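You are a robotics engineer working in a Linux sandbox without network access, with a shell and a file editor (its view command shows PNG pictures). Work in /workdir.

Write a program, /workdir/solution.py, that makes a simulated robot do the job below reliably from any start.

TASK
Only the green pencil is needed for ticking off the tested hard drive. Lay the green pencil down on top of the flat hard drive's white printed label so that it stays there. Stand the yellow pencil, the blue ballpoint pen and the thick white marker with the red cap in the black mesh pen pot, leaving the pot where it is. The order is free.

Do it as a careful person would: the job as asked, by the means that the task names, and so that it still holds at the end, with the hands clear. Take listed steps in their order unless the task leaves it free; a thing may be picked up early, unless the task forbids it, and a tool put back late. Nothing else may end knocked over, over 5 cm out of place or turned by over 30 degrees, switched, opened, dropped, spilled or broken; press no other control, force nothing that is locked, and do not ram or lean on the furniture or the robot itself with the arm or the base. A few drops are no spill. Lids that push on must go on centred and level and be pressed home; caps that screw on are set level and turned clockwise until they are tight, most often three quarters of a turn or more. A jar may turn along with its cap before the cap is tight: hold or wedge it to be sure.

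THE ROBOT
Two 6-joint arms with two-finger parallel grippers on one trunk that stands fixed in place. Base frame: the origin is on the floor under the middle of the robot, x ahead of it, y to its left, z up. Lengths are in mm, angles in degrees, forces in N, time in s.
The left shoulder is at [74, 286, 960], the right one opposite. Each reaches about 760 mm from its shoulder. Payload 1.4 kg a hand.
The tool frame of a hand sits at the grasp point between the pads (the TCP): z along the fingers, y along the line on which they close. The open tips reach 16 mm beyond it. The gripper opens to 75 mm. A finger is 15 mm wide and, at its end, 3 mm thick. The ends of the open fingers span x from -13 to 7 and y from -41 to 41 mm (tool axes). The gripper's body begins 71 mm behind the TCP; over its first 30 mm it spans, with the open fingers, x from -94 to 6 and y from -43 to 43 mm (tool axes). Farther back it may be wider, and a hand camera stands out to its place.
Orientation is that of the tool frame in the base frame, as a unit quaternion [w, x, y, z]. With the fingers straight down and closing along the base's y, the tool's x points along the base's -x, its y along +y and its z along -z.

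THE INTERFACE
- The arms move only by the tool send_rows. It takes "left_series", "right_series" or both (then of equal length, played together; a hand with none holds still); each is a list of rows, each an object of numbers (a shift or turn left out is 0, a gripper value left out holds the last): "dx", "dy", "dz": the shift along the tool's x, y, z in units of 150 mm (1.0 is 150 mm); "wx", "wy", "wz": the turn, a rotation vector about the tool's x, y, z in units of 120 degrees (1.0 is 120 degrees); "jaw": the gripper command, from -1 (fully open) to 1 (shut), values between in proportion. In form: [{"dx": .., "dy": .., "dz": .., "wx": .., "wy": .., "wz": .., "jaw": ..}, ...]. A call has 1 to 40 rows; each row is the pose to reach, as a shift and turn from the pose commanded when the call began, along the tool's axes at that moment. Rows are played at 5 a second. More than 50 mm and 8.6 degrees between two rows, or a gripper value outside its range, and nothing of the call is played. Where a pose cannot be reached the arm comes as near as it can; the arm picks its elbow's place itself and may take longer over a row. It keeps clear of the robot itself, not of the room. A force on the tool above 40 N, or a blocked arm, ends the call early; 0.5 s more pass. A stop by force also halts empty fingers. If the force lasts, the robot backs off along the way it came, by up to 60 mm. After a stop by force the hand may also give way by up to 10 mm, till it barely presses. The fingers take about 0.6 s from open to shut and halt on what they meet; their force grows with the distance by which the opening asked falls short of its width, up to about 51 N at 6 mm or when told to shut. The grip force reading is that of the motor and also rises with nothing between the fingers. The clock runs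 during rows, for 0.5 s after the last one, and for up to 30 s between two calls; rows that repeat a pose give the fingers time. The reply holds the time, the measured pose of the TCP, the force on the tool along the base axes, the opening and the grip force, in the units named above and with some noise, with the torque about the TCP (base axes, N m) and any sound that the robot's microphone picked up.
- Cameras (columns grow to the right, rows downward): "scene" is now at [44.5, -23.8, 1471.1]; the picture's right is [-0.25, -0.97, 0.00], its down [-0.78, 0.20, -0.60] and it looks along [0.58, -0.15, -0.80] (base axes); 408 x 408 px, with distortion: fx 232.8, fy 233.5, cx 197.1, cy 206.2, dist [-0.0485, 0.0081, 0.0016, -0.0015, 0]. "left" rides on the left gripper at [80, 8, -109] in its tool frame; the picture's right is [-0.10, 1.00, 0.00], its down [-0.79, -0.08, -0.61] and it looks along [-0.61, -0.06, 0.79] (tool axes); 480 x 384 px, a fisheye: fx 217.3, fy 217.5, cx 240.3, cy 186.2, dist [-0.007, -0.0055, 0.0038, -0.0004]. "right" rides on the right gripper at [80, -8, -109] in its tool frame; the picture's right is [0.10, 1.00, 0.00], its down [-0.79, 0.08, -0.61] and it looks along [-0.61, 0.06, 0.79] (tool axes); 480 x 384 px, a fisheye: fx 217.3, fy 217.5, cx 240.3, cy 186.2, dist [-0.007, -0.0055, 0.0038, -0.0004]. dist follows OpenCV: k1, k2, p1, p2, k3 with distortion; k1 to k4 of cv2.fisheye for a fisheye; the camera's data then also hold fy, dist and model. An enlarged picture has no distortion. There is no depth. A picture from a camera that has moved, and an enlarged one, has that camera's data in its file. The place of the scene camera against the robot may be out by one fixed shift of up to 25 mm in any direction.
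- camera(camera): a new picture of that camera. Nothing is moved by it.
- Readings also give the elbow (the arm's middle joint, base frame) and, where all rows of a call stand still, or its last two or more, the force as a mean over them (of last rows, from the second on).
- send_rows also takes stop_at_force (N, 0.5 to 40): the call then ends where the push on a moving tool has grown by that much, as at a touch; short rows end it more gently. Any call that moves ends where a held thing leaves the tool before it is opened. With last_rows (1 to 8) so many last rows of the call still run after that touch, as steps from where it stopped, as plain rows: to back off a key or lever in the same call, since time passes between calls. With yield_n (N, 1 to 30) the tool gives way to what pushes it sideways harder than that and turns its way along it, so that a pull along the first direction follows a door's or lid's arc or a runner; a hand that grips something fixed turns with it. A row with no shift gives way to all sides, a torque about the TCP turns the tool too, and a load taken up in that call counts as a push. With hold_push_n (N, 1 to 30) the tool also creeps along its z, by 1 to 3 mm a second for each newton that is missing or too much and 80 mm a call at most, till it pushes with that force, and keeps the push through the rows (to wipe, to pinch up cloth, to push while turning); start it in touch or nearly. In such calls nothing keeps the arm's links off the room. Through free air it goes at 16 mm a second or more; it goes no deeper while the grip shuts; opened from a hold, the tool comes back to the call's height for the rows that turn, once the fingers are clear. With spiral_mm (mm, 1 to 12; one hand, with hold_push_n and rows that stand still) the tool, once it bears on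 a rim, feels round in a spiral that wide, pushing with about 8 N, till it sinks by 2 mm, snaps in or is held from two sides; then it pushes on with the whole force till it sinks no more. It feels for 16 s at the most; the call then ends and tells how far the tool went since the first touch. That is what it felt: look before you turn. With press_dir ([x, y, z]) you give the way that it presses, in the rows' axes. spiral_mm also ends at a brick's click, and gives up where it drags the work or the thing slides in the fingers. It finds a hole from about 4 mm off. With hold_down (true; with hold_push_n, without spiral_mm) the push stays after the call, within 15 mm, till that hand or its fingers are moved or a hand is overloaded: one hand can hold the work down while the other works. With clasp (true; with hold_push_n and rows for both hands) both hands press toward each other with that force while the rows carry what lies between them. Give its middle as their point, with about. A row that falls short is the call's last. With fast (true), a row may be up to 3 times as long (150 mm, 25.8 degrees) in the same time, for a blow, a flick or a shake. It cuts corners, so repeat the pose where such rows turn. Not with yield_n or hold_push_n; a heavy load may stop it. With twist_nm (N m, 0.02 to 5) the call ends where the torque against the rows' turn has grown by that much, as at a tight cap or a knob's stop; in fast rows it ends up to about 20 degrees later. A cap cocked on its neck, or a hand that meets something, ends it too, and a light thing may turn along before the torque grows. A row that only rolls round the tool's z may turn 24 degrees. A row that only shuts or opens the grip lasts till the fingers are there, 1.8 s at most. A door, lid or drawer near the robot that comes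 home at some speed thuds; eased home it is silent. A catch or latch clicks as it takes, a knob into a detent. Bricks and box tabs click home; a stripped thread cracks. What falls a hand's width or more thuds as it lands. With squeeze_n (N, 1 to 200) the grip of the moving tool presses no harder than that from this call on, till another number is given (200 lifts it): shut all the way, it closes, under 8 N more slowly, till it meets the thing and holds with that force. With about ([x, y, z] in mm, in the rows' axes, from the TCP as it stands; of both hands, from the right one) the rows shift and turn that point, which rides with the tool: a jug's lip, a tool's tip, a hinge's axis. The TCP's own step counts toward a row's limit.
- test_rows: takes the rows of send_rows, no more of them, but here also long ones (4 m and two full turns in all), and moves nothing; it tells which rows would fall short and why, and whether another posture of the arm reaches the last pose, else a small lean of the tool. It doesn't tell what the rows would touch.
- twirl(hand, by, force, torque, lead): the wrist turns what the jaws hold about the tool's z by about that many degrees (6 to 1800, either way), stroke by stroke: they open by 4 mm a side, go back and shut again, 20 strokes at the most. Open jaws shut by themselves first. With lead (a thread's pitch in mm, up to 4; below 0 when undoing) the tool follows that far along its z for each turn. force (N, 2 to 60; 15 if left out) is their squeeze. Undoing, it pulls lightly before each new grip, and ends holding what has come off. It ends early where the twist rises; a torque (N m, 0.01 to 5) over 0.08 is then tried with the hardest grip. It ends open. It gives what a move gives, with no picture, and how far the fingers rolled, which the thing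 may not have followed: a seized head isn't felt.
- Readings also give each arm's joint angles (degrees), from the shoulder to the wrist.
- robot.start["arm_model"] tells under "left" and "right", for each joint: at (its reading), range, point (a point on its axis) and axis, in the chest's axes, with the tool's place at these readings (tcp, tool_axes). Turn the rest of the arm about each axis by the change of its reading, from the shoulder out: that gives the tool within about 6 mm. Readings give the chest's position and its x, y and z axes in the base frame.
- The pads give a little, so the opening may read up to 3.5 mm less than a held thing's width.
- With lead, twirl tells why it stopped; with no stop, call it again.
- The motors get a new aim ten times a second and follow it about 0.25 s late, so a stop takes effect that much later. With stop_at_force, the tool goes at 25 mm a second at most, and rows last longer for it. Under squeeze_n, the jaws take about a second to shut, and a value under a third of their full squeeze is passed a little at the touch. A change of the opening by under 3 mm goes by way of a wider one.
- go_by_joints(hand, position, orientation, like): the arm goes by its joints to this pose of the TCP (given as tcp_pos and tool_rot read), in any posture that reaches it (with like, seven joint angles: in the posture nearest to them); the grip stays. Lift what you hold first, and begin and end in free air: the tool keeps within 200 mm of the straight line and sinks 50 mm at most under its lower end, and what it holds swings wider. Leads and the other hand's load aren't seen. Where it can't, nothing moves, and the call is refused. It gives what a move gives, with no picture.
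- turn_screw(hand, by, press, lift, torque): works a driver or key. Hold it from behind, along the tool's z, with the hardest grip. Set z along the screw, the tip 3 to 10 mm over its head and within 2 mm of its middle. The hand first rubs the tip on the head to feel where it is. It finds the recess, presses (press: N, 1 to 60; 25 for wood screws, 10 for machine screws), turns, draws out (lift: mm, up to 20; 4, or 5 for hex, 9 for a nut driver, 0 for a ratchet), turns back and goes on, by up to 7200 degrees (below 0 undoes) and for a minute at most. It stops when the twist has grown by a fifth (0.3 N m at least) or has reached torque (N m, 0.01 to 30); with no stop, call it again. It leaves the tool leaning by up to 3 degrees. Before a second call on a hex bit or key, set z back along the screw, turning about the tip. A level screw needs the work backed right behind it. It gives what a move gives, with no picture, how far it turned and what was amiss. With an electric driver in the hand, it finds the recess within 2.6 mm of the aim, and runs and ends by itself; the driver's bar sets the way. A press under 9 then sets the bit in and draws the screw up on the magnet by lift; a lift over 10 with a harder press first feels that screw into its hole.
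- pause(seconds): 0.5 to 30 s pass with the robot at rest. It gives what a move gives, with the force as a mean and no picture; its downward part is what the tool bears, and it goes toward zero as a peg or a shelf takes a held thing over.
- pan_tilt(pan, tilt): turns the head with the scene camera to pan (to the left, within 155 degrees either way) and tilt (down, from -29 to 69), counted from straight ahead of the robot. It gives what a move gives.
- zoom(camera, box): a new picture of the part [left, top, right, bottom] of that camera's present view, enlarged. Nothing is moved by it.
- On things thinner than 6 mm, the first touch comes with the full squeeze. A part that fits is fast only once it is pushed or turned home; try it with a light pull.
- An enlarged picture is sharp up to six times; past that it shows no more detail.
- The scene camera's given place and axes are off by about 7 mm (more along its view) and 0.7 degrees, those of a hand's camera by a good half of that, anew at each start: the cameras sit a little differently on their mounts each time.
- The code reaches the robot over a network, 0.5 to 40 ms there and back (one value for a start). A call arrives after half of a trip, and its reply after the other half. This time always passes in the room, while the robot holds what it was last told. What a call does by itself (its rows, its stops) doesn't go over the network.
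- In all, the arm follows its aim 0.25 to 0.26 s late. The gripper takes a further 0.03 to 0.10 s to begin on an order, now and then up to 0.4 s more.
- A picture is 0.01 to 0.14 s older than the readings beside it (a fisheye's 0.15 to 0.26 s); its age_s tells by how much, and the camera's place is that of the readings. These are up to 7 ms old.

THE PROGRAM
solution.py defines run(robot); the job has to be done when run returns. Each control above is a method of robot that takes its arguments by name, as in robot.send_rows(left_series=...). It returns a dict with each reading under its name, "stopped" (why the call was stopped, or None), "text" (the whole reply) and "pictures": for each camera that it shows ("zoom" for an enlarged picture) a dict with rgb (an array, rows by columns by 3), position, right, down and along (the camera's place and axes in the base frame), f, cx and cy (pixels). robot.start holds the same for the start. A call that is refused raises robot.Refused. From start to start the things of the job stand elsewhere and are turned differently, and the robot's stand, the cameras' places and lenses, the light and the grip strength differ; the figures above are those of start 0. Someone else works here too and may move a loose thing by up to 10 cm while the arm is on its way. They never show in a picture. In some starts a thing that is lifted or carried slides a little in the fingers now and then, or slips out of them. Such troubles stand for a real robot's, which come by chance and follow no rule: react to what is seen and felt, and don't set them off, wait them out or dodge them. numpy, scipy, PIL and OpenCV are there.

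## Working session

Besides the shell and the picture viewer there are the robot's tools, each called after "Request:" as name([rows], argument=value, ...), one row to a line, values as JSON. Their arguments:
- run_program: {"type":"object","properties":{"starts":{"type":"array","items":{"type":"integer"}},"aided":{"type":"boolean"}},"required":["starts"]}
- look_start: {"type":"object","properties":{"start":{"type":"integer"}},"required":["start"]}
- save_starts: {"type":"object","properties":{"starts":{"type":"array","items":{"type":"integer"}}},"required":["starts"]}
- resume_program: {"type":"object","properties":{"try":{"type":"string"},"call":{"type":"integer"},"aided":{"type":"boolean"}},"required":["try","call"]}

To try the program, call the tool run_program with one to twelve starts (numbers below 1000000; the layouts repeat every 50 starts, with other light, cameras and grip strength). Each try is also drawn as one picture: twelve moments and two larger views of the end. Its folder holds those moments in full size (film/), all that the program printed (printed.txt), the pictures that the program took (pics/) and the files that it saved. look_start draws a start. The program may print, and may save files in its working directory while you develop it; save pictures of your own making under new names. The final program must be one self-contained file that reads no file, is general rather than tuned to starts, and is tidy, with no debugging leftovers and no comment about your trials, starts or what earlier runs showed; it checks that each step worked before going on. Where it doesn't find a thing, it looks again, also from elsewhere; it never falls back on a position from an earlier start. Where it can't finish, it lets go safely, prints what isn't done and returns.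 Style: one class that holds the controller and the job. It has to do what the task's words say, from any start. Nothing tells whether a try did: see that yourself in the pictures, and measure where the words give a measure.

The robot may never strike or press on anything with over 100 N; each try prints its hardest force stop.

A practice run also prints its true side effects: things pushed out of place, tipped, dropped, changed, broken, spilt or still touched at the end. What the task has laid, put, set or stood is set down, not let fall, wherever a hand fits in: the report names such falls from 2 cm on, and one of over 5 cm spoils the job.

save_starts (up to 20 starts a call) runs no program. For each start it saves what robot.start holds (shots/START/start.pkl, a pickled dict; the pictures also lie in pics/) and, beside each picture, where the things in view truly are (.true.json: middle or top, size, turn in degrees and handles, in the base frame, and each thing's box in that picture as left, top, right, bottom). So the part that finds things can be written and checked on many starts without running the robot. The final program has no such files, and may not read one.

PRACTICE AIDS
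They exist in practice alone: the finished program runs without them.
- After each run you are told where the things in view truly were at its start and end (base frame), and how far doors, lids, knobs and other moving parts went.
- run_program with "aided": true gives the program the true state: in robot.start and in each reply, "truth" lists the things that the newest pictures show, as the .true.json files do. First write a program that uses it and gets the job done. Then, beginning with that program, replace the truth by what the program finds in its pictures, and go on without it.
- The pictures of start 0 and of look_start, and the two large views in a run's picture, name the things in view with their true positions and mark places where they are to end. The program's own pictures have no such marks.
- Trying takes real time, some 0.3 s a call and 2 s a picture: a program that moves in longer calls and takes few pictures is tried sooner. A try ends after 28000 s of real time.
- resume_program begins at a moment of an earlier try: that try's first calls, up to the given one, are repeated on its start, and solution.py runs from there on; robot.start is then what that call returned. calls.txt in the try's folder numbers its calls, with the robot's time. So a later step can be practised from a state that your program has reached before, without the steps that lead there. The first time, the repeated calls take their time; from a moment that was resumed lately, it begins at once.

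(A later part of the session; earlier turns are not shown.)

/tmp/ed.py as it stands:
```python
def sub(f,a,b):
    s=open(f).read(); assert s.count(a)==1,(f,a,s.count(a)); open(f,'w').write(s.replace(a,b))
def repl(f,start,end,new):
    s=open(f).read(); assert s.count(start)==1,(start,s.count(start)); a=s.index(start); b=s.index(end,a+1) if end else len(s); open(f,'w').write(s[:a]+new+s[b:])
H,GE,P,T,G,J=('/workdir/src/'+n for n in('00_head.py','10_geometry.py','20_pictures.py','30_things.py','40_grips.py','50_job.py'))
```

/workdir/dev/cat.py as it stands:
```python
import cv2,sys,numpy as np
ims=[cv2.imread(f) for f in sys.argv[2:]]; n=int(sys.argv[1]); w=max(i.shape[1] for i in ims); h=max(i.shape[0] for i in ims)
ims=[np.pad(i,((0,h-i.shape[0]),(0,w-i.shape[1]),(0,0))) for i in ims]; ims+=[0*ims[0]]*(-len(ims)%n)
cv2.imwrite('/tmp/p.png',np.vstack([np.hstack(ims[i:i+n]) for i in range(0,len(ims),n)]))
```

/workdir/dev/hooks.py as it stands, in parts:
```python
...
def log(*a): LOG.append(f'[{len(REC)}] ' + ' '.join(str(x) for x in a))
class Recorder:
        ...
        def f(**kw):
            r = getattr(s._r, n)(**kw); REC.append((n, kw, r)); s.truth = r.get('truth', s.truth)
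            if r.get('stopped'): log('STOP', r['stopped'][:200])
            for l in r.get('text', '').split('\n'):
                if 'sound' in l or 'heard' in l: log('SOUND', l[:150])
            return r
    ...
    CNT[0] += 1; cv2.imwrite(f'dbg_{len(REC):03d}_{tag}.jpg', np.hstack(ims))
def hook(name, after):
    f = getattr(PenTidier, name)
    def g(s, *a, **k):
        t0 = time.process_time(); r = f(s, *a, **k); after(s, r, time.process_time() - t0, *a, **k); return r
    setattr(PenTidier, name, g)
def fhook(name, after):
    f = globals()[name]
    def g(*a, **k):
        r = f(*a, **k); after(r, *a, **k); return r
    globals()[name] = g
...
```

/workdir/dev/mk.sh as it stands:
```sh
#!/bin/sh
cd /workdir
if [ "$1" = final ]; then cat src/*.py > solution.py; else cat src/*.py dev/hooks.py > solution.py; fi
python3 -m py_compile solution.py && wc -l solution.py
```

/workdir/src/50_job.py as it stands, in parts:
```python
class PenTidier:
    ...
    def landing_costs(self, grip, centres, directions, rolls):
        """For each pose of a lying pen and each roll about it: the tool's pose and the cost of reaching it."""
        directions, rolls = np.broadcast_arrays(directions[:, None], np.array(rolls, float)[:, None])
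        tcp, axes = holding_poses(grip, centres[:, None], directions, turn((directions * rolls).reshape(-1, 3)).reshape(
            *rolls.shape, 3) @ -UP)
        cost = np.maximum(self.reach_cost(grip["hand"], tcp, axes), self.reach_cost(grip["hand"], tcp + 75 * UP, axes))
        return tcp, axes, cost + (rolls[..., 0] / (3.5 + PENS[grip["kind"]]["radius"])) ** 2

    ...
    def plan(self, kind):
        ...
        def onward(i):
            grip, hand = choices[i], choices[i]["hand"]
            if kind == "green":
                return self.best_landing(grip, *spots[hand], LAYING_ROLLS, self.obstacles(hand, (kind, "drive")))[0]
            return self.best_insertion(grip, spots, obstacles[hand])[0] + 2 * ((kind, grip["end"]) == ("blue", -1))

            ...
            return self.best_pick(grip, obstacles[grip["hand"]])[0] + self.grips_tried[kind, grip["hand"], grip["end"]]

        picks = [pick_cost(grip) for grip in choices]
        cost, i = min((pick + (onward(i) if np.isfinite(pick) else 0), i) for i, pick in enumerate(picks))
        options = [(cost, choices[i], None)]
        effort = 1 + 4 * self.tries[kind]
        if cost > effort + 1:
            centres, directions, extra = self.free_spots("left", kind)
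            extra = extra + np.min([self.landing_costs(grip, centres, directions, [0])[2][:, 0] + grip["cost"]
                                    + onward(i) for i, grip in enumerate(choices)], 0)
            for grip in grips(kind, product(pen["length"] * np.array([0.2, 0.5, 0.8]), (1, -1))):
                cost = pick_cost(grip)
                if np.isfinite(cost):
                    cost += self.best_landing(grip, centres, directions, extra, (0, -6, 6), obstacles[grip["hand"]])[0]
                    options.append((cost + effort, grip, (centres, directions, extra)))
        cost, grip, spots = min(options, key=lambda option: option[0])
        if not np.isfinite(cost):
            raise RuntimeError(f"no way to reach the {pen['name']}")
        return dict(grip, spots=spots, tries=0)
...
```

Request:
run_program(starts=[2,11,24,5,0,18], aided=true)

```text
start 2: the program ran to its end; ended at 148 s after 98 calls; force stops 0; side effects: pot of pens pen1 is still touched; picture: runs/011_start2/film.png
truly, at the start (base frame, mm): pencil middle [593.0, -284.0, 764.0], turned 35.0 degrees; hard drive middle [667.0, -122.0, 764.0], turned 87.0 degrees; pencil middle [498.0, 81.0, 764.0], turned 92.0 degrees; pot of pens top [642.0, 224.0, 764.0], turned 126.0 degrees; pen middle [585.0, -22.0, 765.0], turned 104.0 degrees; marker pen middle [497.0, 256.0, 769.0], turned -35.0 degrees; pen middle [630.0, 199.0, 835.0], turned 62.0 degrees; pen pot middle [642.0, 224.0, 809.0], turned 126.0 degrees; pen middle [653.0, 251.0, 835.0], turned -114.0 degrees; laptop fan wheel middle [549.0, -655.0, 785.0], turned to 0.0 degrees (shut 0.0, open 360.0)
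truly, at the end (base frame, mm): pencil middle [593.0, -284.0, 764.0], turned 35.0 degrees; hard drive middle [667.0, -122.0, 764.0], turned 87.0 degrees; pencil middle [498.0, 81.0, 764.0], turned 92.0 degrees; pot of pens top [642.0, 224.0, 764.0], turned 126.0 degrees; pen middle [506.0, 411.0, 834.0], turned -79.0 degrees; marker pen middle [497.0, 256.0, 769.0], turned -35.0 degrees; cleaning swab middle [735.0, 462.0, 763.0], turned -87.0 degrees; pen middle [653.0, 251.0, 835.0], turned -114.0 degrees; pen pot middle [642.0, 224.0, 809.0], turned 126.0 degrees; pen middle [630.0, 199.0, 835.0], turned 62.0 degrees; green circuit board middle [766.0, 348.0, 765.0], turned -71.0 degrees; flux remover beaker middle [835.0, 452.0, 823.0], turned -90.0 degrees; cracked phone middle [788.0, 625.0, 764.0], turned -6.0 degrees; memory module middle [746.0, 212.0, 765.0], turned -90.0 degrees; antistatic tray middle [765.0, 210.0, 767.0], turned -90.0 degrees; warming plate dial middle [863.0, 572.0, 790.0], turned to -90.0 degrees (shut -90.0, open 90.0)
truly, parts that move: laptop fan wheel turns from 0 (shut) to 360 (open) degrees: 0 at the start, 0 to 0 on the way, 0 at the end; battery lock slider slides from 0 (shut) to 3 (open) mm: 0 at the start, 0 to 0 on the way, 0 at the end; first contact spring slides from 0 (shut) to 2 (open) mm: -0 at the start, -0 to -0 on the way, -0 at the end; brass wool slides from 0 (shut) to 11 (open) mm: -0 at the start, -0 to -0 on the way, -0 at the end; warming plate dial turns from -90 (shut) to 90 (open) degrees: -90 at the start, -90 to -90 on the way, -90 at the end
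, line 1489, in g
    t0 = time.process_time(); r = f(s, *a, **k); after(s, r, time.process_time() - t0, *a, **k); return r
                                                 ~~~~~^^^^^^^^^^^^^^^^^^^^^^^^^^^^^^^^^^^^^^^^^
  File "solution.py", line 1536, in h_ins
    log('  insertion', f'cost {r[0]:.1f} gap {gap:.0f} az {bearing(r[1][1][:, 2]):.0f} tilt {np.degrees(np.arccos(-r[1][1][2, 2])):.0f} rise {r[3]:.0f}')
                                                                                                                                              ~^^^
IndexError: tuple index out of range

start 11: the program ran to its end; ended at 142 s after 89 calls; force stops 0; side effects: pot of pens pen1 is still touched; picture: runs/011_start11/film.png
truly, at the start (base frame, mm): pencil middle [537.0, -236.0, 764.0], turned -25.0 degrees; hard drive middle [615.0, -126.0, 764.0], turned -84.0 degrees; pencil middle [438.0, 29.0, 764.0], turned -83.0 degrees; pot of pens top [597.0, 259.0, 764.0], turned -50.0 degrees; pen middle [579.0, 133.0, 765.0], turned 165.0 degrees; marker pen middle [438.0, 332.0, 769.0], turned -92.0 degrees; pen middle [588.0, 232.0, 835.0], turned 70.0 degrees; pen middle [608.0, 285.0, 835.0], turned -114.0 degrees; pen pot middle [597.0, 259.0, 809.0], turned -50.0 degrees; laptop fan wheel middle [499.0, -604.0, 785.0], turned to 0.0 degrees (shut 0.0, open 360.0); memory module middle [696.0, 262.0, 765.0], turned -90.0 degrees; antistatic tray middle [715.0, 260.0, 767.0], turned -90.0 degrees; memory module middle [734.0, 256.0, 765.0], turned -90.0 degrees; green circuit board middle [716.0, 398.0, 765.0], turned -71.0 degrees; cleaning swab middle [685.0, 512.0, 763.0], turned -87.0 degrees; solder reel middle [638.0, -518.0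, 793.0], turned -90.0 degrees
truly, at the end (base frame, mm): pencil middle [537.0, -236.0, 764.0], turned -25.0 degrees; hard drive middle [615.0, -126.0, 764.0], turned -84.0 degrees; pencil middle [438.0, 29.0, 764.0], turned -83.0 degrees; pot of pens top [597.0, 259.0, 764.0], turned -50.0 degrees; pen middle [517.0, 109.0, 829.0], turned -102.0 degrees; marker pen middle [438.0, 332.0, 769.0], turned -92.0 degrees; pen middle [588.0, 232.0, 835.0], turned 70.0 degrees; pen pot middle [597.0, 259.0, 809.0], turned -50.0 degrees; pen middle [608.0, 285.0, 835.0], turned -114.0 degrees; rechargeable cell middle [716.0, -36.0, 767.0], turned -82.0 degrees; rechargeable cell middle [728.0, -69.0, 767.0], turned -113.0 degrees; memory module middle [696.0, 262.0, 765.0], turned -90.0 degrees; antistatic tray middle [715.0, 260.0, 767.0], turned -90.0 degrees; memory module middle [734.0, 256.0, 765.0], turned -90.0 degrees; first contact spring middle [821.0, 56.0, 787.0], slid to -0.0 (shut 0.0, open 2.0); second contact spring middle [821.0, 23.0, 787.0], slid to -0.0 (shut 0.0, open 2.0)
truly, parts that move: laptop fan wheel turns from 0 (shut) to 360 (open) degrees: 0 at the start, 0 to 0 on the way, 0 at the end; battery lock slider slides from 0 (shut) to 3 (open) mm: 0 at the start, 0 to 0 on the way, 0 at the end; caddy screw turns from 0 (shut) to 720 (open) degrees: 0 at the start, 0 to 0 on the way, 0 at the end; caddy screw turns from 0 (shut) to 720 (open) degrees: 0 at the start, 0 to 0 on the way, 0 at the end; caddy screw turns from 0 (shut) to 720 (open) degrees: 0 at the start, 0 to 0 on the way, 0 at the end; first contact spring slides from 0 (shut) to 2 (open) mm: -0 at the start, -0 to -0 on the way, -0 at the end; second contact spring slides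 from 0 (shut) to 2 (open) mm: -0 at the start, -0 to -0 on the way, -0 at the end
, line 1489, in g
    t0 = time.process_time(); r = f(s, *a, **k); after(s, r, time.process_time() - t0, *a, **k); return r
                                                 ~~~~~^^^^^^^^^^^^^^^^^^^^^^^^^^^^^^^^^^^^^^^^^
  File "solution.py", line 1536, in h_ins
    log('  insertion', f'cost {r[0]:.1f} gap {gap:.0f} az {bearing(r[1][1][:, 2]):.0f} tilt {np.degrees(np.arccos(-r[1][1][2, 2])):.0f} rise {r[3]:.0f}')
                                                                                                                                              ~^^^
IndexError: tuple index out of range

start 24: the program ran to its end; ended at 143 s after 87 calls; force stops 0; side effects: pot of pens pen1 is still touched; picture: runs/011_start24/film.png
truly, at the start (base frame, mm): pencil middle [451.0, -288.0, 764.0], turned 62.0 degrees; hard drive middle [550.0, -253.0, 764.0], turned 91.0 degrees; pencil middle [411.0, -34.0, 764.0], turned 165.0 degrees; pot of pens top [580.0, 78.0, 764.0], turned 149.0 degrees; pen middle [559.0, -55.0, 765.0], turned 57.0 degrees; marker pen middle [516.0, 167.0, 769.0], turned 10.0 degrees; pen middle [579.0, 50.0, 835.0], turned 85.0 degrees; pen middle [579.0, 107.0, 835.0], turned -91.0 degrees; pen pot middle [580.0, 78.0, 809.0], turned 149.0 degrees; rechargeable cell middle [666.0, -86.0, 767.0], turned -82.0 degrees; rechargeable cell middle [678.0, -119.0, 767.0], turned -113.0 degrees; dust brush middle [624.0, -392.0, 765.0], turned 90.0 degrees; blue power board middle [680.0, -330.0, 779.0], turned -90.0 degrees; board holder middle [680.0, -330.0, 770.0], turned -90.0 degrees; iron cord middle [720.0, -205.0, 771.0]
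truly, at the end (base frame, mm): pencil middle [451.0, -288.0, 764.0], turned 62.0 degrees; hard drive middle [550.0, -253.0, 764.0], turned 91.0 degrees; pencil middle [411.0, -34.0, 764.0], turned 165.0 degrees; pen middle [462.0, -432.0, 836.0], turned 56.0 degrees; marker pen middle [516.0, 167.0, 769.0], turned 10.0 degrees; laptop fan wheel middle [449.0, -654.0, 785.0], turned to 0.0 degrees (shut 0.0, open 360.0); solder reel middle [588.0, -568.0, 793.0], turned -90.0 degrees; caddy screw middle [542.0, -632.0, 790.0], turned to 0.0 degrees (shut 0.0, open 720.0); dust brush middle [624.0, -392.0, 765.0], turned 90.0 degrees; card reader middle [626.0, -590.0, 764.0], turned 77.0 degrees; caddy screw middle [605.0, -639.0, 790.0], turned to 0.0 degrees (shut 0.0, open 720.0); menu key middle [671.0, -496.0, 776.0], slid to -0.0 (shut 0.0, open 3.0); alt key middle [668.0, -519.0, 776.0], slid to -0.0 (shut 0.0, open 3.0); first control key middle [674.0, -472.0, 776.0], slid to -0.0 (shut 0.0, open 3.0); space key middle [661.0, -584.0, 776.0], slid to -0.0 (shut 0.0, open 3.0); drive caddy middle [566.0, -694.0, 785.0], turned -96.0 degrees
truly, parts that move: battery lock slider slides from 0 (shut) to 3 (open) mm: 0 at the start, 0 to 0 on the way, 0 at the end; laptop fan wheel turns from 0 (shut) to 360 (open) degrees: 0 at the start, 0 to 0 on the way, 0 at the end; caddy screw turns from 0 (shut) to 720 (open) degrees: 0 at the start, 0 to 0 on the way, 0 at the end; memory test key slides from 0 (shut) to 2 (open) mm: -0 at the start, -0 to -0 on the way, -0 at the end; brass wool slides from 0 (shut) to 11 (open) mm: -0 at the start, -0 to -0 on the way, -0 at the end; space key slides from 0 (shut) to 3 (open) mm: -0 at the start, -0 to -0 on the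 way, -0 at the end; function key slides from 0 (shut) to 3 (open) mm: -0 at the start, -0 to -0 on the way, -0 at the end; laptop lid turns from 0 (shut) to 130 (open) degrees: -0 at the start, -0 to -0 on the way, -0 at the end
, line 1489, in g
    t0 = time.process_time(); r = f(s, *a, **k); after(s, r, time.process_time() - t0, *a, **k); return r
                                                 ~~~~~^^^^^^^^^^^^^^^^^^^^^^^^^^^^^^^^^^^^^^^^^
  File "solution.py", line 1536, in h_ins
    log('  insertion', f'cost {r[0]:.1f} gap {gap:.0f} az {bearing(r[1][1][:, 2]):.0f} tilt {np.degrees(np.arccos(-r[1][1][2, 2])):.0f} rise {r[3]:.0f}')
                                                                                                                                              ~^^^
IndexError: tuple index out of range

start 5: the program ran to its end; ended at 75 s after 42 calls; force stops 0; side effects: pot of pens pen1 is still touched; picture: runs/011_start5/film.png
truly, at the start (base frame, mm): pencil middle [604.0, -232.0, 764.0], turned 13.0 degrees; hard drive middle [680.0, -53.0, 764.0], turned -82.0 degrees; pencil middle [494.0, 68.0, 764.0], turned -59.0 degrees; pot of pens top [659.0, 75.0, 764.0], turned -69.0 degrees; pen middle [565.0, -23.0, 765.0], turned -90.0 degrees; marker pen middle [599.0, 236.0, 769.0], turned 57.0 degrees; pen middle [642.0, 52.0, 835.0], turned 51.0 degrees; pen middle [677.0, 96.0, 835.0], turned -133.0 degrees; pen pot middle [659.0, 75.0, 809.0], turned -69.0 degrees; laptop fan wheel middle [549.0, -655.0, 785.0], turned to 0.0 degrees (shut 0.0, open 360.0); memory module middle [746.0, 212.0, 765.0], turned -90.0 degrees
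truly, at the end (base frame, mm): pencil middle [604.0, -232.0, 764.0], turned 13.0 degrees; hard drive middle [680.0, -53.0, 764.0], turned -82.0 degrees; pencil middle [494.0, 68.0, 764.0], turned -59.0 degrees; pot of pens top [659.0, 75.0, 764.0], turned -69.0 degrees; pen middle [561.0, -22.0, 827.0], turned -91.0 degrees; marker pen middle [599.0, 236.0, 769.0], turned 57.0 degrees; pen middle [642.0, 52.0, 835.0], turned 51.0 degrees; pen pot middle [659.0, 75.0, 809.0], turned -69.0 degrees; pen middle [677.0, 96.0, 835.0], turned -133.0 degrees; rechargeable cell middle [766.0, -86.0, 767.0], turned -82.0 degrees; memory module middle [746.0, 212.0, 765.0], turned -90.0 degrees; rechargeable cell middle [778.0, -119.0, 767.0], turned -113.0 degrees; antistatic tray middle [765.0, 210.0, 767.0], turned -90.0 degrees; memory module middle [784.0, 206.0, 765.0], turned -90.0 degrees; cell charger middle [880.0, -10.0, 776.0], turned -90.0 degrees; memory test key middle [870.0, 184.0, 791.0], slid to -0.0 (shut 0.0, open 2.0)
truly, parts that move: laptop fan wheel turns from 0 (shut) to 360 (open) degrees: 0 at the start, 0 to 0 on the way, 0 at the end; battery lock slider slides from 0 (shut) to 3 (open) mm: 0 at the start, 0 to 0 on the way, 0 at the end; caddy screw turns from 0 (shut) to 720 (open) degrees: 0 at the start, 0 to 0 on the way, 0 at the end; memory test key slides from 0 (shut) to 2 (open) mm: -0 at the start, -0 to -0 on the way, -0 at the end
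, line 1489, in g
    t0 = time.process_time(); r = f(s, *a, **k); after(s, r, time.process_time() - t0, *a, **k); return r
                                                 ~~~~~^^^^^^^^^^^^^^^^^^^^^^^^^^^^^^^^^^^^^^^^^
  File "solution.py", line 1536, in h_ins
    log('  insertion', f'cost {r[0]:.1f} gap {gap:.0f} az {bearing(r[1][1][:, 2]):.0f} tilt {np.degrees(np.arccos(-r[1][1][2, 2])):.0f} rise {r[3]:.0f}')
                                                                                                                                              ~^^^
IndexError: tuple index out of range

start 0: the program ran to its end; ended at 139 s after 88 calls; force stops 0; side effects: pot of pens pen1 is still touched; picture: runs/011_start0/film.png
truly, at the start (base frame, mm): pencil middle [415.0, -151.0, 764.0], turned 88.0 degrees; hard drive middle [597.0, -298.0, 764.0], turned 80.0 degrees; pencil middle [433.0, 26.0, 764.0], turned -63.0 degrees; pot of pens top [571.0, 38.0, 764.0], turned 174.0 degrees; pen middle [505.0, -141.0, 765.0], turned 154.0 degrees; marker pen middle [580.0, 158.0, 769.0], turned 16.0 degrees; pen middle [558.0, 64.0, 835.0], turned -66.0 degrees; pen middle [582.0, 12.0, 835.0], turned 110.0 degrees; pen pot middle [571.0, 38.0, 809.0], turned 174.0 degrees; rechargeable cell middle [716.0, -136.0, 767.0], turned -82.0 degrees; rechargeable cell middle [728.0, -169.0, 767.0], turned -113.0 degrees
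truly, at the end (base frame, mm): pencil middle [415.0, -151.0, 764.0], turned 88.0 degrees; hard drive middle [597.0, -298.0, 764.0], turned 80.0 degrees; pencil middle [433.0, 26.0, 764.0], turned -63.0 degrees; pen middle [509.0, 336.0, 834.0], turned 102.0 degrees; marker pen middle [580.0, 158.0, 769.0], turned 16.0 degrees; cleaning swab middle [685.0, 412.0, 763.0], turned -87.0 degrees; green circuit board middle [716.0, 298.0, 765.0], turned -71.0 degrees; pen middle [558.0, 64.0, 835.0], turned -66.0 degrees; memory module middle [696.0, 162.0, 765.0], turned -90.0 degrees; antistatic tray middle [715.0, 160.0, 767.0], turned -90.0 degrees; pen pot middle [571.0, 38.0, 809.0], turned 174.0 degrees; memory module middle [734.0, 156.0, 765.0], turned -90.0 degrees; pen middle [582.0, 12.0, 835.0], turned 110.0 degrees; flux remover beaker middle [785.0, 402.0, 823.0], turned -90.0 degrees; alcohol tin lid middle [810.0, 265.0, 785.0], turned -90.0 degrees; alcohol pad tin middle [810.0, 265.0, 771.0], turned -90.0 degrees
truly, parts that move: memory test key slides from 0 (shut) to 2 (open) mm: -0 at the start, -0 to -0 on the way, -0 at the end; brass wool slides from 0 (shut) to 11 (open) mm: -0 at the start, -0 to -0 on the way, -0 at the end
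, line 1489, in g
    t0 = time.process_time(); r = f(s, *a, **k); after(s, r, time.process_time() - t0, *a, **k); return r
                                                 ~~~~~^^^^^^^^^^^^^^^^^^^^^^^^^^^^^^^^^^^^^^^^^
  File "solution.py", line 1536, in h_ins
    log('  insertion', f'cost {r[0]:.1f} gap {gap:.0f} az {bearing(r[1][1][:, 2]):.0f} tilt {np.degrees(np.arccos(-r[1][1][2, 2])):.0f} rise {r[3]:.0f}')
                                                                                                                                              ~^^^
IndexError: tuple index out of range

start 18: the program ran to its end; ended at 142 s after 90 calls; force stops 0; side effects: pot of pens pen1 is still touched; picture: runs/011_start18/film.png
truly, at the start (base frame, mm): pencil middle [466.0, -205.0, 764.0], turned -69.0 degrees; hard drive middle [571.0, -227.0, 764.0], turned 88.0 degrees; pencil middle [423.0, -9.0, 764.0], turned 84.0 degrees; pot of pens top [641.0, 53.0, 764.0], turned 176.0 degrees; pen middle [551.0, -58.0, 765.0], turned -22.0 degrees; marker pen middle [506.0, 320.0, 769.0], turned 12.0 degrees; laptop fan wheel middle [499.0, -654.0, 785.0], turned to 0.0 degrees (shut 0.0, open 360.0); pen middle [627.0, 78.0, 835.0], turned -64.0 degrees; memory module middle [493.0, -790.0, 782.0], turned -96.0 degrees; pen middle [653.0, 27.0, 835.0], turned 112.0 degrees; pen pot middle [641.0, 53.0, 809.0], turned 176.0 degrees; memory module middle [503.0, -791.0, 786.0], turned -96.0 degrees; solder reel middle [638.0, -568.0, 793.0], turned -90.0 degrees; drive caddy middle [616.0, -694.0, 785.0], turned -96.0 degrees; laptop lid middle [534.0, -784.0, 764.0], turned to -0.0 degrees (shut 0.0, open 130.0); laptop middle [533.0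, -784.0, 780.0], turned -96.0 degrees
truly, at the end (base frame, mm): pencil middle [466.0, -205.0, 764.0], turned -69.0 degrees; hard drive middle [571.0, -227.0, 764.0], turned 88.0 degrees; pencil middle [423.0, -9.0, 764.0], turned 84.0 degrees; pot of pens top [641.0, 53.0, 764.0], turned 176.0 degrees; pen middle [515.0, 104.0, 830.0], turned -101.0 degrees; marker pen middle [506.0, 320.0, 769.0], turned 12.0 degrees; pen middle [627.0, 78.0, 835.0], turned -64.0 degrees; pen pot middle [641.0, 53.0, 809.0], turned 176.0 degrees; pen middle [653.0, 27.0, 835.0], turned 112.0 degrees; memory module middle [696.0, 212.0, 765.0], turned -90.0 degrees; antistatic tray middle [715.0, 210.0, 767.0], turned -90.0 degrees; memory module middle [734.0, 206.0, 765.0], turned -90.0 degrees; green circuit board middle [716.0, 348.0, 765.0], turned -71.0 degrees; memory test key middle [820.0, 184.0, 791.0], slid to -0.0 (shut 0.0, open 2.0); rechargeable cell middle [716.0, -86.0, 767.0], turned -82.0 degrees; memory tester middle [840.0, 220.0, 780.0], turned -90.0 degrees
truly, parts that move: laptop fan wheel turns from 0 (shut) to 360 (open) degrees: 0 at the start, 0 to 0 on the way, 0 at the end; laptop lid turns from 0 (shut) to 130 (open) degrees: -0 at the start, -0 to -0 on the way, -0 at the end; caddy screw turns from 0 (shut) to 720 (open) degrees: 0 at the start, 0 to 0 on the way, 0 at the end; memory test key slides from 0 (shut) to 2 (open) mm: -0 at the start, -0 to -0 on the way, -0 at the end; brass wool slides from 0 (shut) to 11 (open) mm: -0 at the start, -0 to -0 on the way, -0 at the end; first contact spring slides from 0 (shut) to 2 (open) mm: -0 at the start, -0 to -0 on the way, -0 at the end
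, line 1489, in g
    t0 = time.process_time(); r = f(s, *a, **k); after(s, r, time.process_time() - t0, *a, **k); return r
                                                 ~~~~~^^^^^^^^^^^^^^^^^^^^^^^^^^^^^^^^^^^^^^^^^
  File "solution.py", line 1536, in h_ins
    log('  insertion', f'cost {r[0]:.1f} gap {gap:.0f} az {bearing(r[1][1][:, 2]):.0f} tilt {np.degrees(np.arccos(-r[1][1][2, 2])):.0f} rise {r[3]:.0f}')
                                                                                                                                              ~^^^
IndexError: tuple index out of range
```

```bash
cd /workdir && cat > /tmp/e7.py <<'EOF'
exec(open('/tmp/ed.py').read())
K='/workdir/dev/hooks.py'
sub(K,"rise {r[3]:.0f}","rise {r[2]:.0f}")
sub(K,"def hook(name, after):","""def safe(f):
    def g(*a, **k):
        try: f(*a, **k)
        except Exception: log('HOOK', traceback.format_exc()[-200:])
    return g
def hook(name, after):
    after = safe(after)""")
sub(K,"def fhook(name, after):","def fhook(name, after):\n    after = safe(after)")
sub(K,"[-600:]","[-400:]")
sub(J,'''            extra = extra + np.min([self.landing_costs(grip, centres, directions, [0])[2][:, 0] + grip["cost"]
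                                    + onward(i) for i, grip in enumerate(choices)], 0)
''','''            extra += np.linalg.norm(centres - self.lying[kind]["centre"], axis=1) / 400
            extra += np.min([self.landing_costs(grip, centres, directions, [0])[2][:, 0] + grip["cost"] + onward(i)
                             for i, grip in enumerate(choices)], 0)
''')
EOF
python3 /tmp/e7.py; dev/mk.sh; cut -c1-220 runs/011_start2/log.txt | head -40
```

```text
1555 solution.py
[15] mount left [  1.6   1.2 -11.4]
[16] mount right [ 5.2  0.7 -1.9]
[16]   pot [614.8 205.1] 0.66
[16] survey lift -9 pot [614.8 205.1 760. ] label 0.84 {'blue': 0.85, 'marker': 0.94, 'yellow': 0.74, 'green': 0.91} 8s
[19]   look left [-20.9 -21.8 -13.    0.5  -0.8   2.5] d [0. 0. 0. 0. 0. 0.]
[22]   look right [-16.7 -11.9  -1.7  -2.   -1.6   2.2] d [0. 0. 0. 0. 0. 0.]
[23] standing red 0.83 14@81>31@64 11deg err [ 0 -3 -1]; black 0.21 24@-118>31@-118 4deg err [-2 -1  0]
[25] PLAN blue left 1 pitch -30.0 restage 5s
[28]   look left [-18.8 -16.5  -5.4   0.7  -0.4   2.6] d [2.1 5.3 7.6 0.3 0.4 0.1]
[28]   seen blue 0.92 [ 2.5 -3.5  0. ] -1.7
[42] touch [ 0.4 -1.  -0.8] [-0.3 -0.7  0.3] F [-2.2, 2.3, 2.7] lag 7.5
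[43] grip 8.2 22.0
[48]   look left [-22.4 -25.   -0.9   1.5  -0.6   1.3] d [-3.5 -8.5  4.5  0.8 -0.3 -1.4]
[59] touch [-0.6  0.3 -0.4] [0.  0.1 0. ] F [-1.4, 0.2, 2.1] lag 7.1
[74]   pot [614.6 205. ] 0.67
[74] survey lift -9 pot [614.8 205.1 760. ] label 0.83 {'blue': 0.87, 'marker': 0.94, 'yellow': 0.74, 'green': 0.91} 5s
[74] PLAN blue left 1 pitch 20.0  4s
[77]   look left [-23.5 -30.  -13.3   0.3   0.9   0.8] d [ -1.1  -5.  -12.3  -1.2   1.5  -0.5]
[77]   seen blue 0.80 [1.1 1.9 0. ] 0.9
[96] touch [ 5.2  3.2 -8.7] [ 0.8 -1.5  0. ] F [1.1, 1.0, 1.6] lag 6.8
[97] grip 11.1 22.0
[98] Traceback (most recent call last):
  File "solution.py", line 1543, in run
    try: j.work()
         ~~~~~~^^
  File "solution.py", line 1433, in work
    if not self.step():
           ~~~~~~~~~^^
  File "solution.py", line 1413, in step
    self.deliver(next(hand for hand in OTHER if self.held[hand]))
    ~~~~~~~~~~~~^^^^^^^^^^^^^^^^^^^^^^^^^^^^^^^^^^^^^^^^^^^^^^^^^
  File "solution.py", line 1396, in deliver
    self.insert(hand)
    ~~~~~~~~~~~^^^^^^
  File "solution.py", line 1339, in insert
    cost, goal, rise = self.best_insertion(grip, slots, self.obstacles(hand), stay=attempt > 0)
                       ~~~~~~~~~~~~~~~~~~~^^^^^^^^^^^^^^^^^^^^^^^^^^^^^^^^^^^^^^^^^^^^^^^^^^^^^
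  File "solution.py", line 1489, in g
    t0 = time.process_time(); r = f(s, *a, **k); after(s, r, time.process_time() - t0, *a, **k); return r
                                                 ~~~~~^^^^^^^^^^^^^^^^^^^^^^^^^^^^^^^^^^^^^^^^^
```

Request:
run_program(starts=[5], aided=true)

```text
start 5: the program ran to its end; ended at 1089 s after 805 calls; force stops 0; side effects: none; picture: runs/012_start5/film.png
truly, at the start (base frame, mm): pencil middle [604.0, -232.0, 764.0], turned 13.0 degrees; hard drive middle [680.0, -53.0, 764.0], turned -82.0 degrees; pencil middle [494.0, 68.0, 764.0], turned -59.0 degrees; pot of pens top [659.0, 75.0, 764.0], turned -69.0 degrees; pen middle [565.0, -23.0, 765.0], turned -90.0 degrees; marker pen middle [599.0, 236.0, 769.0], turned 57.0 degrees; pen middle [642.0, 52.0, 835.0], turned 51.0 degrees; pen middle [677.0, 96.0, 835.0], turned -133.0 degrees; pen pot middle [659.0, 75.0, 809.0], turned -69.0 degrees; laptop fan wheel middle [549.0, -655.0, 785.0], turned to 0.0 degrees (shut 0.0, open 360.0); memory module middle [746.0, 212.0, 765.0], turned -90.0 degrees
truly, at the end (base frame, mm): pencil middle [534.0, -281.0, 764.0], turned 80.0 degrees; hard drive middle [680.0, -53.0, 764.0], turned -82.0 degrees; pencil middle [684.0, 58.0, 848.0], turned 151.0 degrees; pen middle [672.0, 51.0, 835.0], turned 110.0 degrees; marker pen middle [645.0, 83.0, 831.0], turned -49.0 degrees; battery lock slider middle [509.0, -631.0, 791.0], slid to 0.0 (shut 0.0, open 3.0); laptop fan wheel middle [549.0, -655.0, 785.0], turned to 0.0 degrees (shut 0.0, open 360.0); solder reel middle [688.0, -568.0, 793.0], turned -90.0 degrees
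truly, parts that move: laptop fan wheel turns from 0 (shut) to 360 (open) degrees: 0 at the start, 0 to 0 on the way, 0 at the end; battery lock slider slides from 0 (shut) to 3 (open) mm: 0 at the start, 0 to 0 on the way, 0 at the end; caddy screw turns from 0 (shut) to 720 (open) degrees: 0 at the start, 0 to 0 on the way, 0 at the end; memory test key slides from 0 (shut) to 2 (open) mm: -0 at the start, -0 to -0 on the way, -0 at the end; brass wool slides from 0 (shut) to 11 (open) mm: -0 at the start, -0 to -0 on the way, -0 at the end; clone key slides from 0 (shut) to 2 (open) mm: -0 at the start, -0 to -0 on the way, -0 at the end; first contact spring slides from 0 (shut) to 2 (open) mm: -0 at the start, -0 to -0 on the way, -0 at the end; second contact spring slides from 0 (shut) to 2 (open) mm: -0 at the start, -0 to -0 on the way, -0 at the end
[310] Trying again: the label is not where it was
[330] Trying again: the label is not where it was
[396] Trying again: the label is not where it was
[416] Trying again: the label is not where it was
[481] Trying again: the label is not where it was
[501] Trying again: the label is not where it was
[567] Trying again: the label is not where it was
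[587] Trying again: the label is not where it was
[651] Trying again: the label is not where it was
[671] Trying again: the label is not where it was
[738] Trying again: the label is not where it was
[758] Trying again: the label is not where it was
[805] Not done: green pencil
```

```bash
cd /workdir; cut -c1-260 runs/012_start5/log.txt | grep -v "  pot" | head -88; python3 dev/cat.py 3 runs/012_start5/dbg_309_look.jpg runs/012_start5/dbg_310_look.jpg 2>/dev/null; ls runs/012_start5 | head -40
```

```text
[15] mount left [-4.9  1.1 -2.4]
[16] mount right [-1.5  1.6  7.3]
[16] survey lift -7 pot [658.1  74.1 760. ] label 0.88 {'blue': 0.73, 'marker': 0.89, 'yellow': 0.76, 'green': 0.87} 8s
[19]   look left [ 0.2 -4.2 -5.  -0.6 -1.8  0.5] d [0. 0. 0. 0. 0. 0.]
[22]   look right [ 3.8 -1.8 -5.6 -0.2  1.   1.6] d [0. 0. 0. 0. 0. 0.]
[23] standing red 0.86 21@-135>32@-131 7deg err [-3  1  0]; black 0.25 24@56>31@56 4deg err [-2  3  0]
[25] PLAN blue left 1 pitch 10.0  10s
[28]   look left [ 0.2  0.9 -1.8 -0.5 -2.   0.4] d [-0.   5.1  3.2  0.1 -0.2 -0.1]
[28]   seen blue 0.89 [1.5 2.3 0. ] 1.9
[40] touch [-0.2 -1.9 -1.9] [-0.   0.1 -0.1] F [0.3, 0.3, 3.1] lag 10.8
[41] grip 9.8 31.4
[42]   insertion cost 6.4 gap 4 az -46 tilt 75 rise 160
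[47]   look right [ 5.1  0.5 -3.7  0.5  0.7  1.4] d [ 1.3  2.2  1.9  0.7 -0.3 -0.3]
[50]   look right [  3.4  -2.8 -10.   -1.6   1.4   2. ] d [-1.7 -3.3 -6.3 -2.1  0.7  0.6]
[51] held blue 0.70 [0.57, 0.84, 0.73] shift [-4.8 -0.5  3.1] 2.0deg err [ 2  1 -4]
[51]   insertion cost 7.3 gap 4 az -46 tilt 76 rise 160
[72] touch [ 2.5 -0.8 -4.9] [-0.4 -1.2 -0.1] F [0.6, -0.6, 2.2] lag 10.9
[72]   release blue 20@-45>26@-50 4deg err [ 4  3 -5]
[88] survey lift -7 pot [658.1  74.1 760. ] label 0.88 {'marker': 0.89, 'yellow': 0.74, 'green': 0.87} 6s
[91]   look left [ 0.1 -4.5 -5.6 -0.5 -1.9  0.5] d [-0.  -5.4 -3.8  0.   0.1  0.1]
[94]   look right [ 4.2 -1.1 -5.  -0.5  1.1  1.5] d [ 0.8  1.7  5.   1.1 -0.3 -0.5]
[95] standing black 0.25 24@56>31@56 4deg err [-3  3  0]; red 0.85 23@-134>32@-130 6deg err [-3  0  1]; blue 0.61 20@-59>30@-65 6deg err [-1 -1  0]
[97] PLAN marker left 1 pitch 0.0  2s
[100]   look left [-2.6 -6.  -1.2 -0.1 -2.   0.5] d [-2.8 -1.5  4.4  0.4 -0.1  0. ]
[100]   seen marker 0.93 [-3.3 -5.5  0. ] -0.1
[113] touch [ 3.1 -0.7 -2. ] [-0.5 -0.6 -0.1] F [1.8, -1.4, 2.3] lag 10.9
[114] grip 16.0 21.2
[115]   insertion cost 0.0 gap 11 az -40 tilt 91 rise 160
[120]   look right [ 3.   0.4 -4.2  0.4  0.5  1.2] d [-1.2  1.5  0.9  0.9 -0.7 -0.3]
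[123]   look right [  4.3  -2.2 -10.4  -2.2   0.9   1.8] d [ 1.3 -2.6 -6.2 -2.5  0.4  0.6]
[124] held marker 0.65 [0.58, 0.55, 0.82] shift [-6.1  5.7  7.2] 0.6deg err [ 1  0 -5]
[124]   insertion cost 7.7 gap 6 az -40 tilt 92 rise 160
[145] touch [ 1.2 -1.4 -5.9] [-0.1 -0.8 -0.1] F [-1.4, 0.9, -0.2] lag 1.9
[145]   release marker 16@143>19@145 2deg err [ 0 -1 -6]
[161] survey lift -7 pot [658.1  74.1 760. ] label 0.88 {'yellow': 0.75, 'green': 0.87} 6s
[164]   look left [ 0.2 -4.9 -5.2 -0.4 -1.8  0.5] d [ 2.9  1.1 -4.  -0.3  0.2  0. ]
[167]   look right [ 3.5 -0.8 -6.  -0.4  0.9  1.6] d [-0.8  1.3  4.4  1.8 -0.  -0.3]
[168] standing black 0.25 24@56>31@56 4deg err [-3  3  0]; red 0.83 20@-131>32@-131 7deg err [-2  1  0]; blue 0.43 32@-90>33@-73 6deg err [-6 -8  0]; marker 0.67 20@158>19@163 1deg err [-4 -2  0]
[170] PLAN yellow left -1 pitch 0.0 restage 7s
[173]   look left [ 3.7 -4.7 -1.8 -1.  -1.   0.5] d [ 3.4  0.2  3.4 -0.6  0.8 -0.1]
[173]   seen yellow 0.89 [ 0.8 -1.   0. ] -0.1
[186] touch [ 2.  -1.2 -1.3] [-0.3 -0.3 -0.2] F [-0.2, 0.6, 2.6] lag 8.6
[187] grip 5.9 25.4
[191]   look left [-1.7 -8.1 -3.  -0.6 -1.7  0.1] d [-5.3 -3.4 -1.1  0.4 -0.7 -0.3]
[205] touch [ 3.1 -1.2 -4.3] [-0.6 -0.8  0.1] F [2.7, -1.2, 2.6] lag 9.6
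[220] survey lift -7 pot [658.1  74.1 760. ] label 0.88 {'yellow': 0.87, 'green': 0.87} 5s
[220] PLAN yellow left 1 pitch 0.0  2s
[223]   look left [ 1.2 -1.3 -2.1 -0.4 -1.7  0.3] d [2.8 6.8 0.8 0.2 0.  0.2]
[223]   seen yellow 0.73 [0.6 0.7 0. ] -0.2
[235] touch [-0.9 -1.2 -3.4] [-0.1  0.5 -0. ] F [1.4, 0.8, 3.1] lag 8.9
[236] grip 6.7 36.7
[237]   insertion cost 0.4 gap 12 az -22 tilt 83 rise 160
[242]   look right [ 3.8  1.3 -1.7  0.4  0.5  1.1] d [ 0.3  2.1  4.3  0.8 -0.4 -0.5]
[245]   look right [ 3.8 -0.7 -7.5 -1.1  1.2  1.8] d [-0.1 -2.  -5.8 -1.5  0.7  0.7]
[246] held yellow 0.72 [0.68, 0.66, 0.72] shift [-6.9  2.4  3.8] 1.6deg err [ 3  2 -4]
[246]   insertion cost 1.9 gap 9 az -22 tilt 84 rise 160
[266] touch [ 1.5 -0.9 -5.5] [-0.2 -0.5 -0.1] F [0.3, -0.7, 2.3] lag 8.8
[266]   release yellow 19@-24>30@-24 7deg err [ 4  3 -6]
[282] survey lift -7 pot [658.1  74.1 760. ] label 0.88 {'green': 0.87} 6s
[285]   look left [ 0.6 -4.9 -5.1 -0.4 -1.8  0.5] d [-0.5 -3.6 -3.  -0.1 -0.2  0.2]
[288]   look right [ 4.2 -1.9 -5.6 -0.5  1.1  1.7] d [ 0.5 -1.2  2.   0.6 -0.1 -0.1]
[289] standing black 0.25 24@56>31@56 4deg err [-3  3  0]; red 0.83 23@-134>32@-131 6deg err [-3  1  1]; blue 0.45 19@-54>30@-64 7deg err [ 0  0 -1]; marker 0.67 19@155>19@160 1deg err [-3 -1  0]; yellow 0.57 7@-50>31@-35 14deg err [-2  1 -1]
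[291] PLAN green right -1 pitch -45.0  0s
[294]   look right [ 0.6  0.5 -4.6 -0.6  1.3  1.7] d [-3.6  2.4  1.  -0.1  0.2  0. ]
[294]   seen green 0.90 [ 4.4 -0.1  0. ] -0.3
[305] touch [ 0.4  1.  -0.8] [ 0.1 -0.3  0.3] F [-1.8, 1.3, 3.7] lag 9.3
[306] grip 5.9 33.4
[310]   look right [ 0.9 -5.8 -7.9 -1.3  1.4  1.9] d [ 0.3 -6.3 -3.3 -0.8  0.1  0.1]
[310]   seen label 0.12 [ 0.  -0.1  0. ]
[310] PRINT Trying again: the label is not where it was
[327] survey lift -7 pot [658.1  74.1 760. ] label 0.88 {} 5s
[330]   look right [ 0.9 -5.8 -8.  -1.3  1.5  1.9] d [ 0.   0.  -0.   0.   0.1  0.1]
[330]   seen label 0.10 [0. 0. 0.]
[330] PRINT Trying again: the label is not where it was
[347] survey lift -7 pot [658.1  74.1 760. ] label 0.88 {} 5s
[350]   look right [-0.7  4.5 -5.6  1.5  2.3  1.3] d [-1.7 10.2  2.4  2.8  0.8 -0.7]
[361] touch [ 1.4 -0.8 -0.2] [-0.4 -0.5  0.1] F [-1.7, -0.5, 1.2] lag 8.4
[376] survey lift -7 pot [658.1  74.1 760. ] label 0.88 {'green': 0.83} 6s
[376] PLAN green right -1 pitch -45.0  0s
[379]   look right [ 1.1  4.3 -6.2  1.3  2.8  0.8] d [ 1.9 -0.2 -0.6 -0.2  0.5 -0.5]
[379]   seen green 0.82 [ 2.9 -8.8  0. ] 0.0
[391] touch [ 0.4 -0.8 -1.2] [ 0.2 -0.2  0.3] F [-1.2, 0.6, 3.3] lag 12.0
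[392] grip 6.4 25.4
[396]   look right [ 0.8 -6.4 -7.4 -0.9  1.3  2.1] d [ -0.3 -10.7  -1.1  -2.2  -1.5   1.3]
[396]   seen label 0.03 [0.7 0.7 0. ]
[396] PRINT Trying again: the label is not where it was
[413] survey lift -7 pot [658.1  74.1 760. ] label 0.88 {} 5s
[416]   look right [ 1.  -5.6 -7.4 -1.4  1.5  1.9] d [ 0.2  0.8 -0.1 -0.5  0.2 -0.2]
calls.txt
dbg_023_pot.jpg
dbg_028_look.jpg
dbg_051_held.jpg
dbg_095_pot.jpg
dbg_100_look.jpg
dbg_124_held.jpg
dbg_168_pot.jpg
dbg_173_look.jpg
dbg_191_look.jpg
dbg_223_look.jpg
dbg_246_held.jpg
dbg_289_pot.jpg
dbg_294_look.jpg
dbg_310_look.jpg
dbg_330_look.jpg
dbg_350_look.jpg
dbg_379_look.jpg
dbg_396_look.jpg
dbg_416_look.jpg
dbg_436_look.jpg
dbg_465_look.jpg
dbg_481_look.jpg
dbg_501_look.jpg
dbg_521_look.jpg
dbg_551_look.jpg
dbg_567_look.jpg
dbg_587_look.jpg
dbg_607_look.jpg
dbg_636_look.jpg
dbg_651_look.jpg
dbg_671_look.jpg
dbg_691_look.jpg
dbg_722_look.jpg
dbg_738_look.jpg
dbg_758_look.jpg
dbg_778_look.jpg
film
film.png
log.txt
```

```bash
cd /workdir && R=runs/012_start5; python3 - <<'EOF'
import cv2,numpy as np
R='/workdir/runs/012_start5/'
a=np.hstack([cv2.imread(R+f) for f in('dbg_310_look.jpg','dbg_379_look.jpg')]); b=cv2.imread(R+'dbg_168_pot.jpg'); c=cv2.imread(R+'dbg_051_held.jpg')
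w=max(i.shape[1] for i in(a,b,c)); cv2.imwrite('/tmp/p.png',np.vstack([np.pad(i,((0,0),(0,w-i.shape[1]),(0,0))) for i in(a,b,c)]))
EOF
```

```text
(no output)
```

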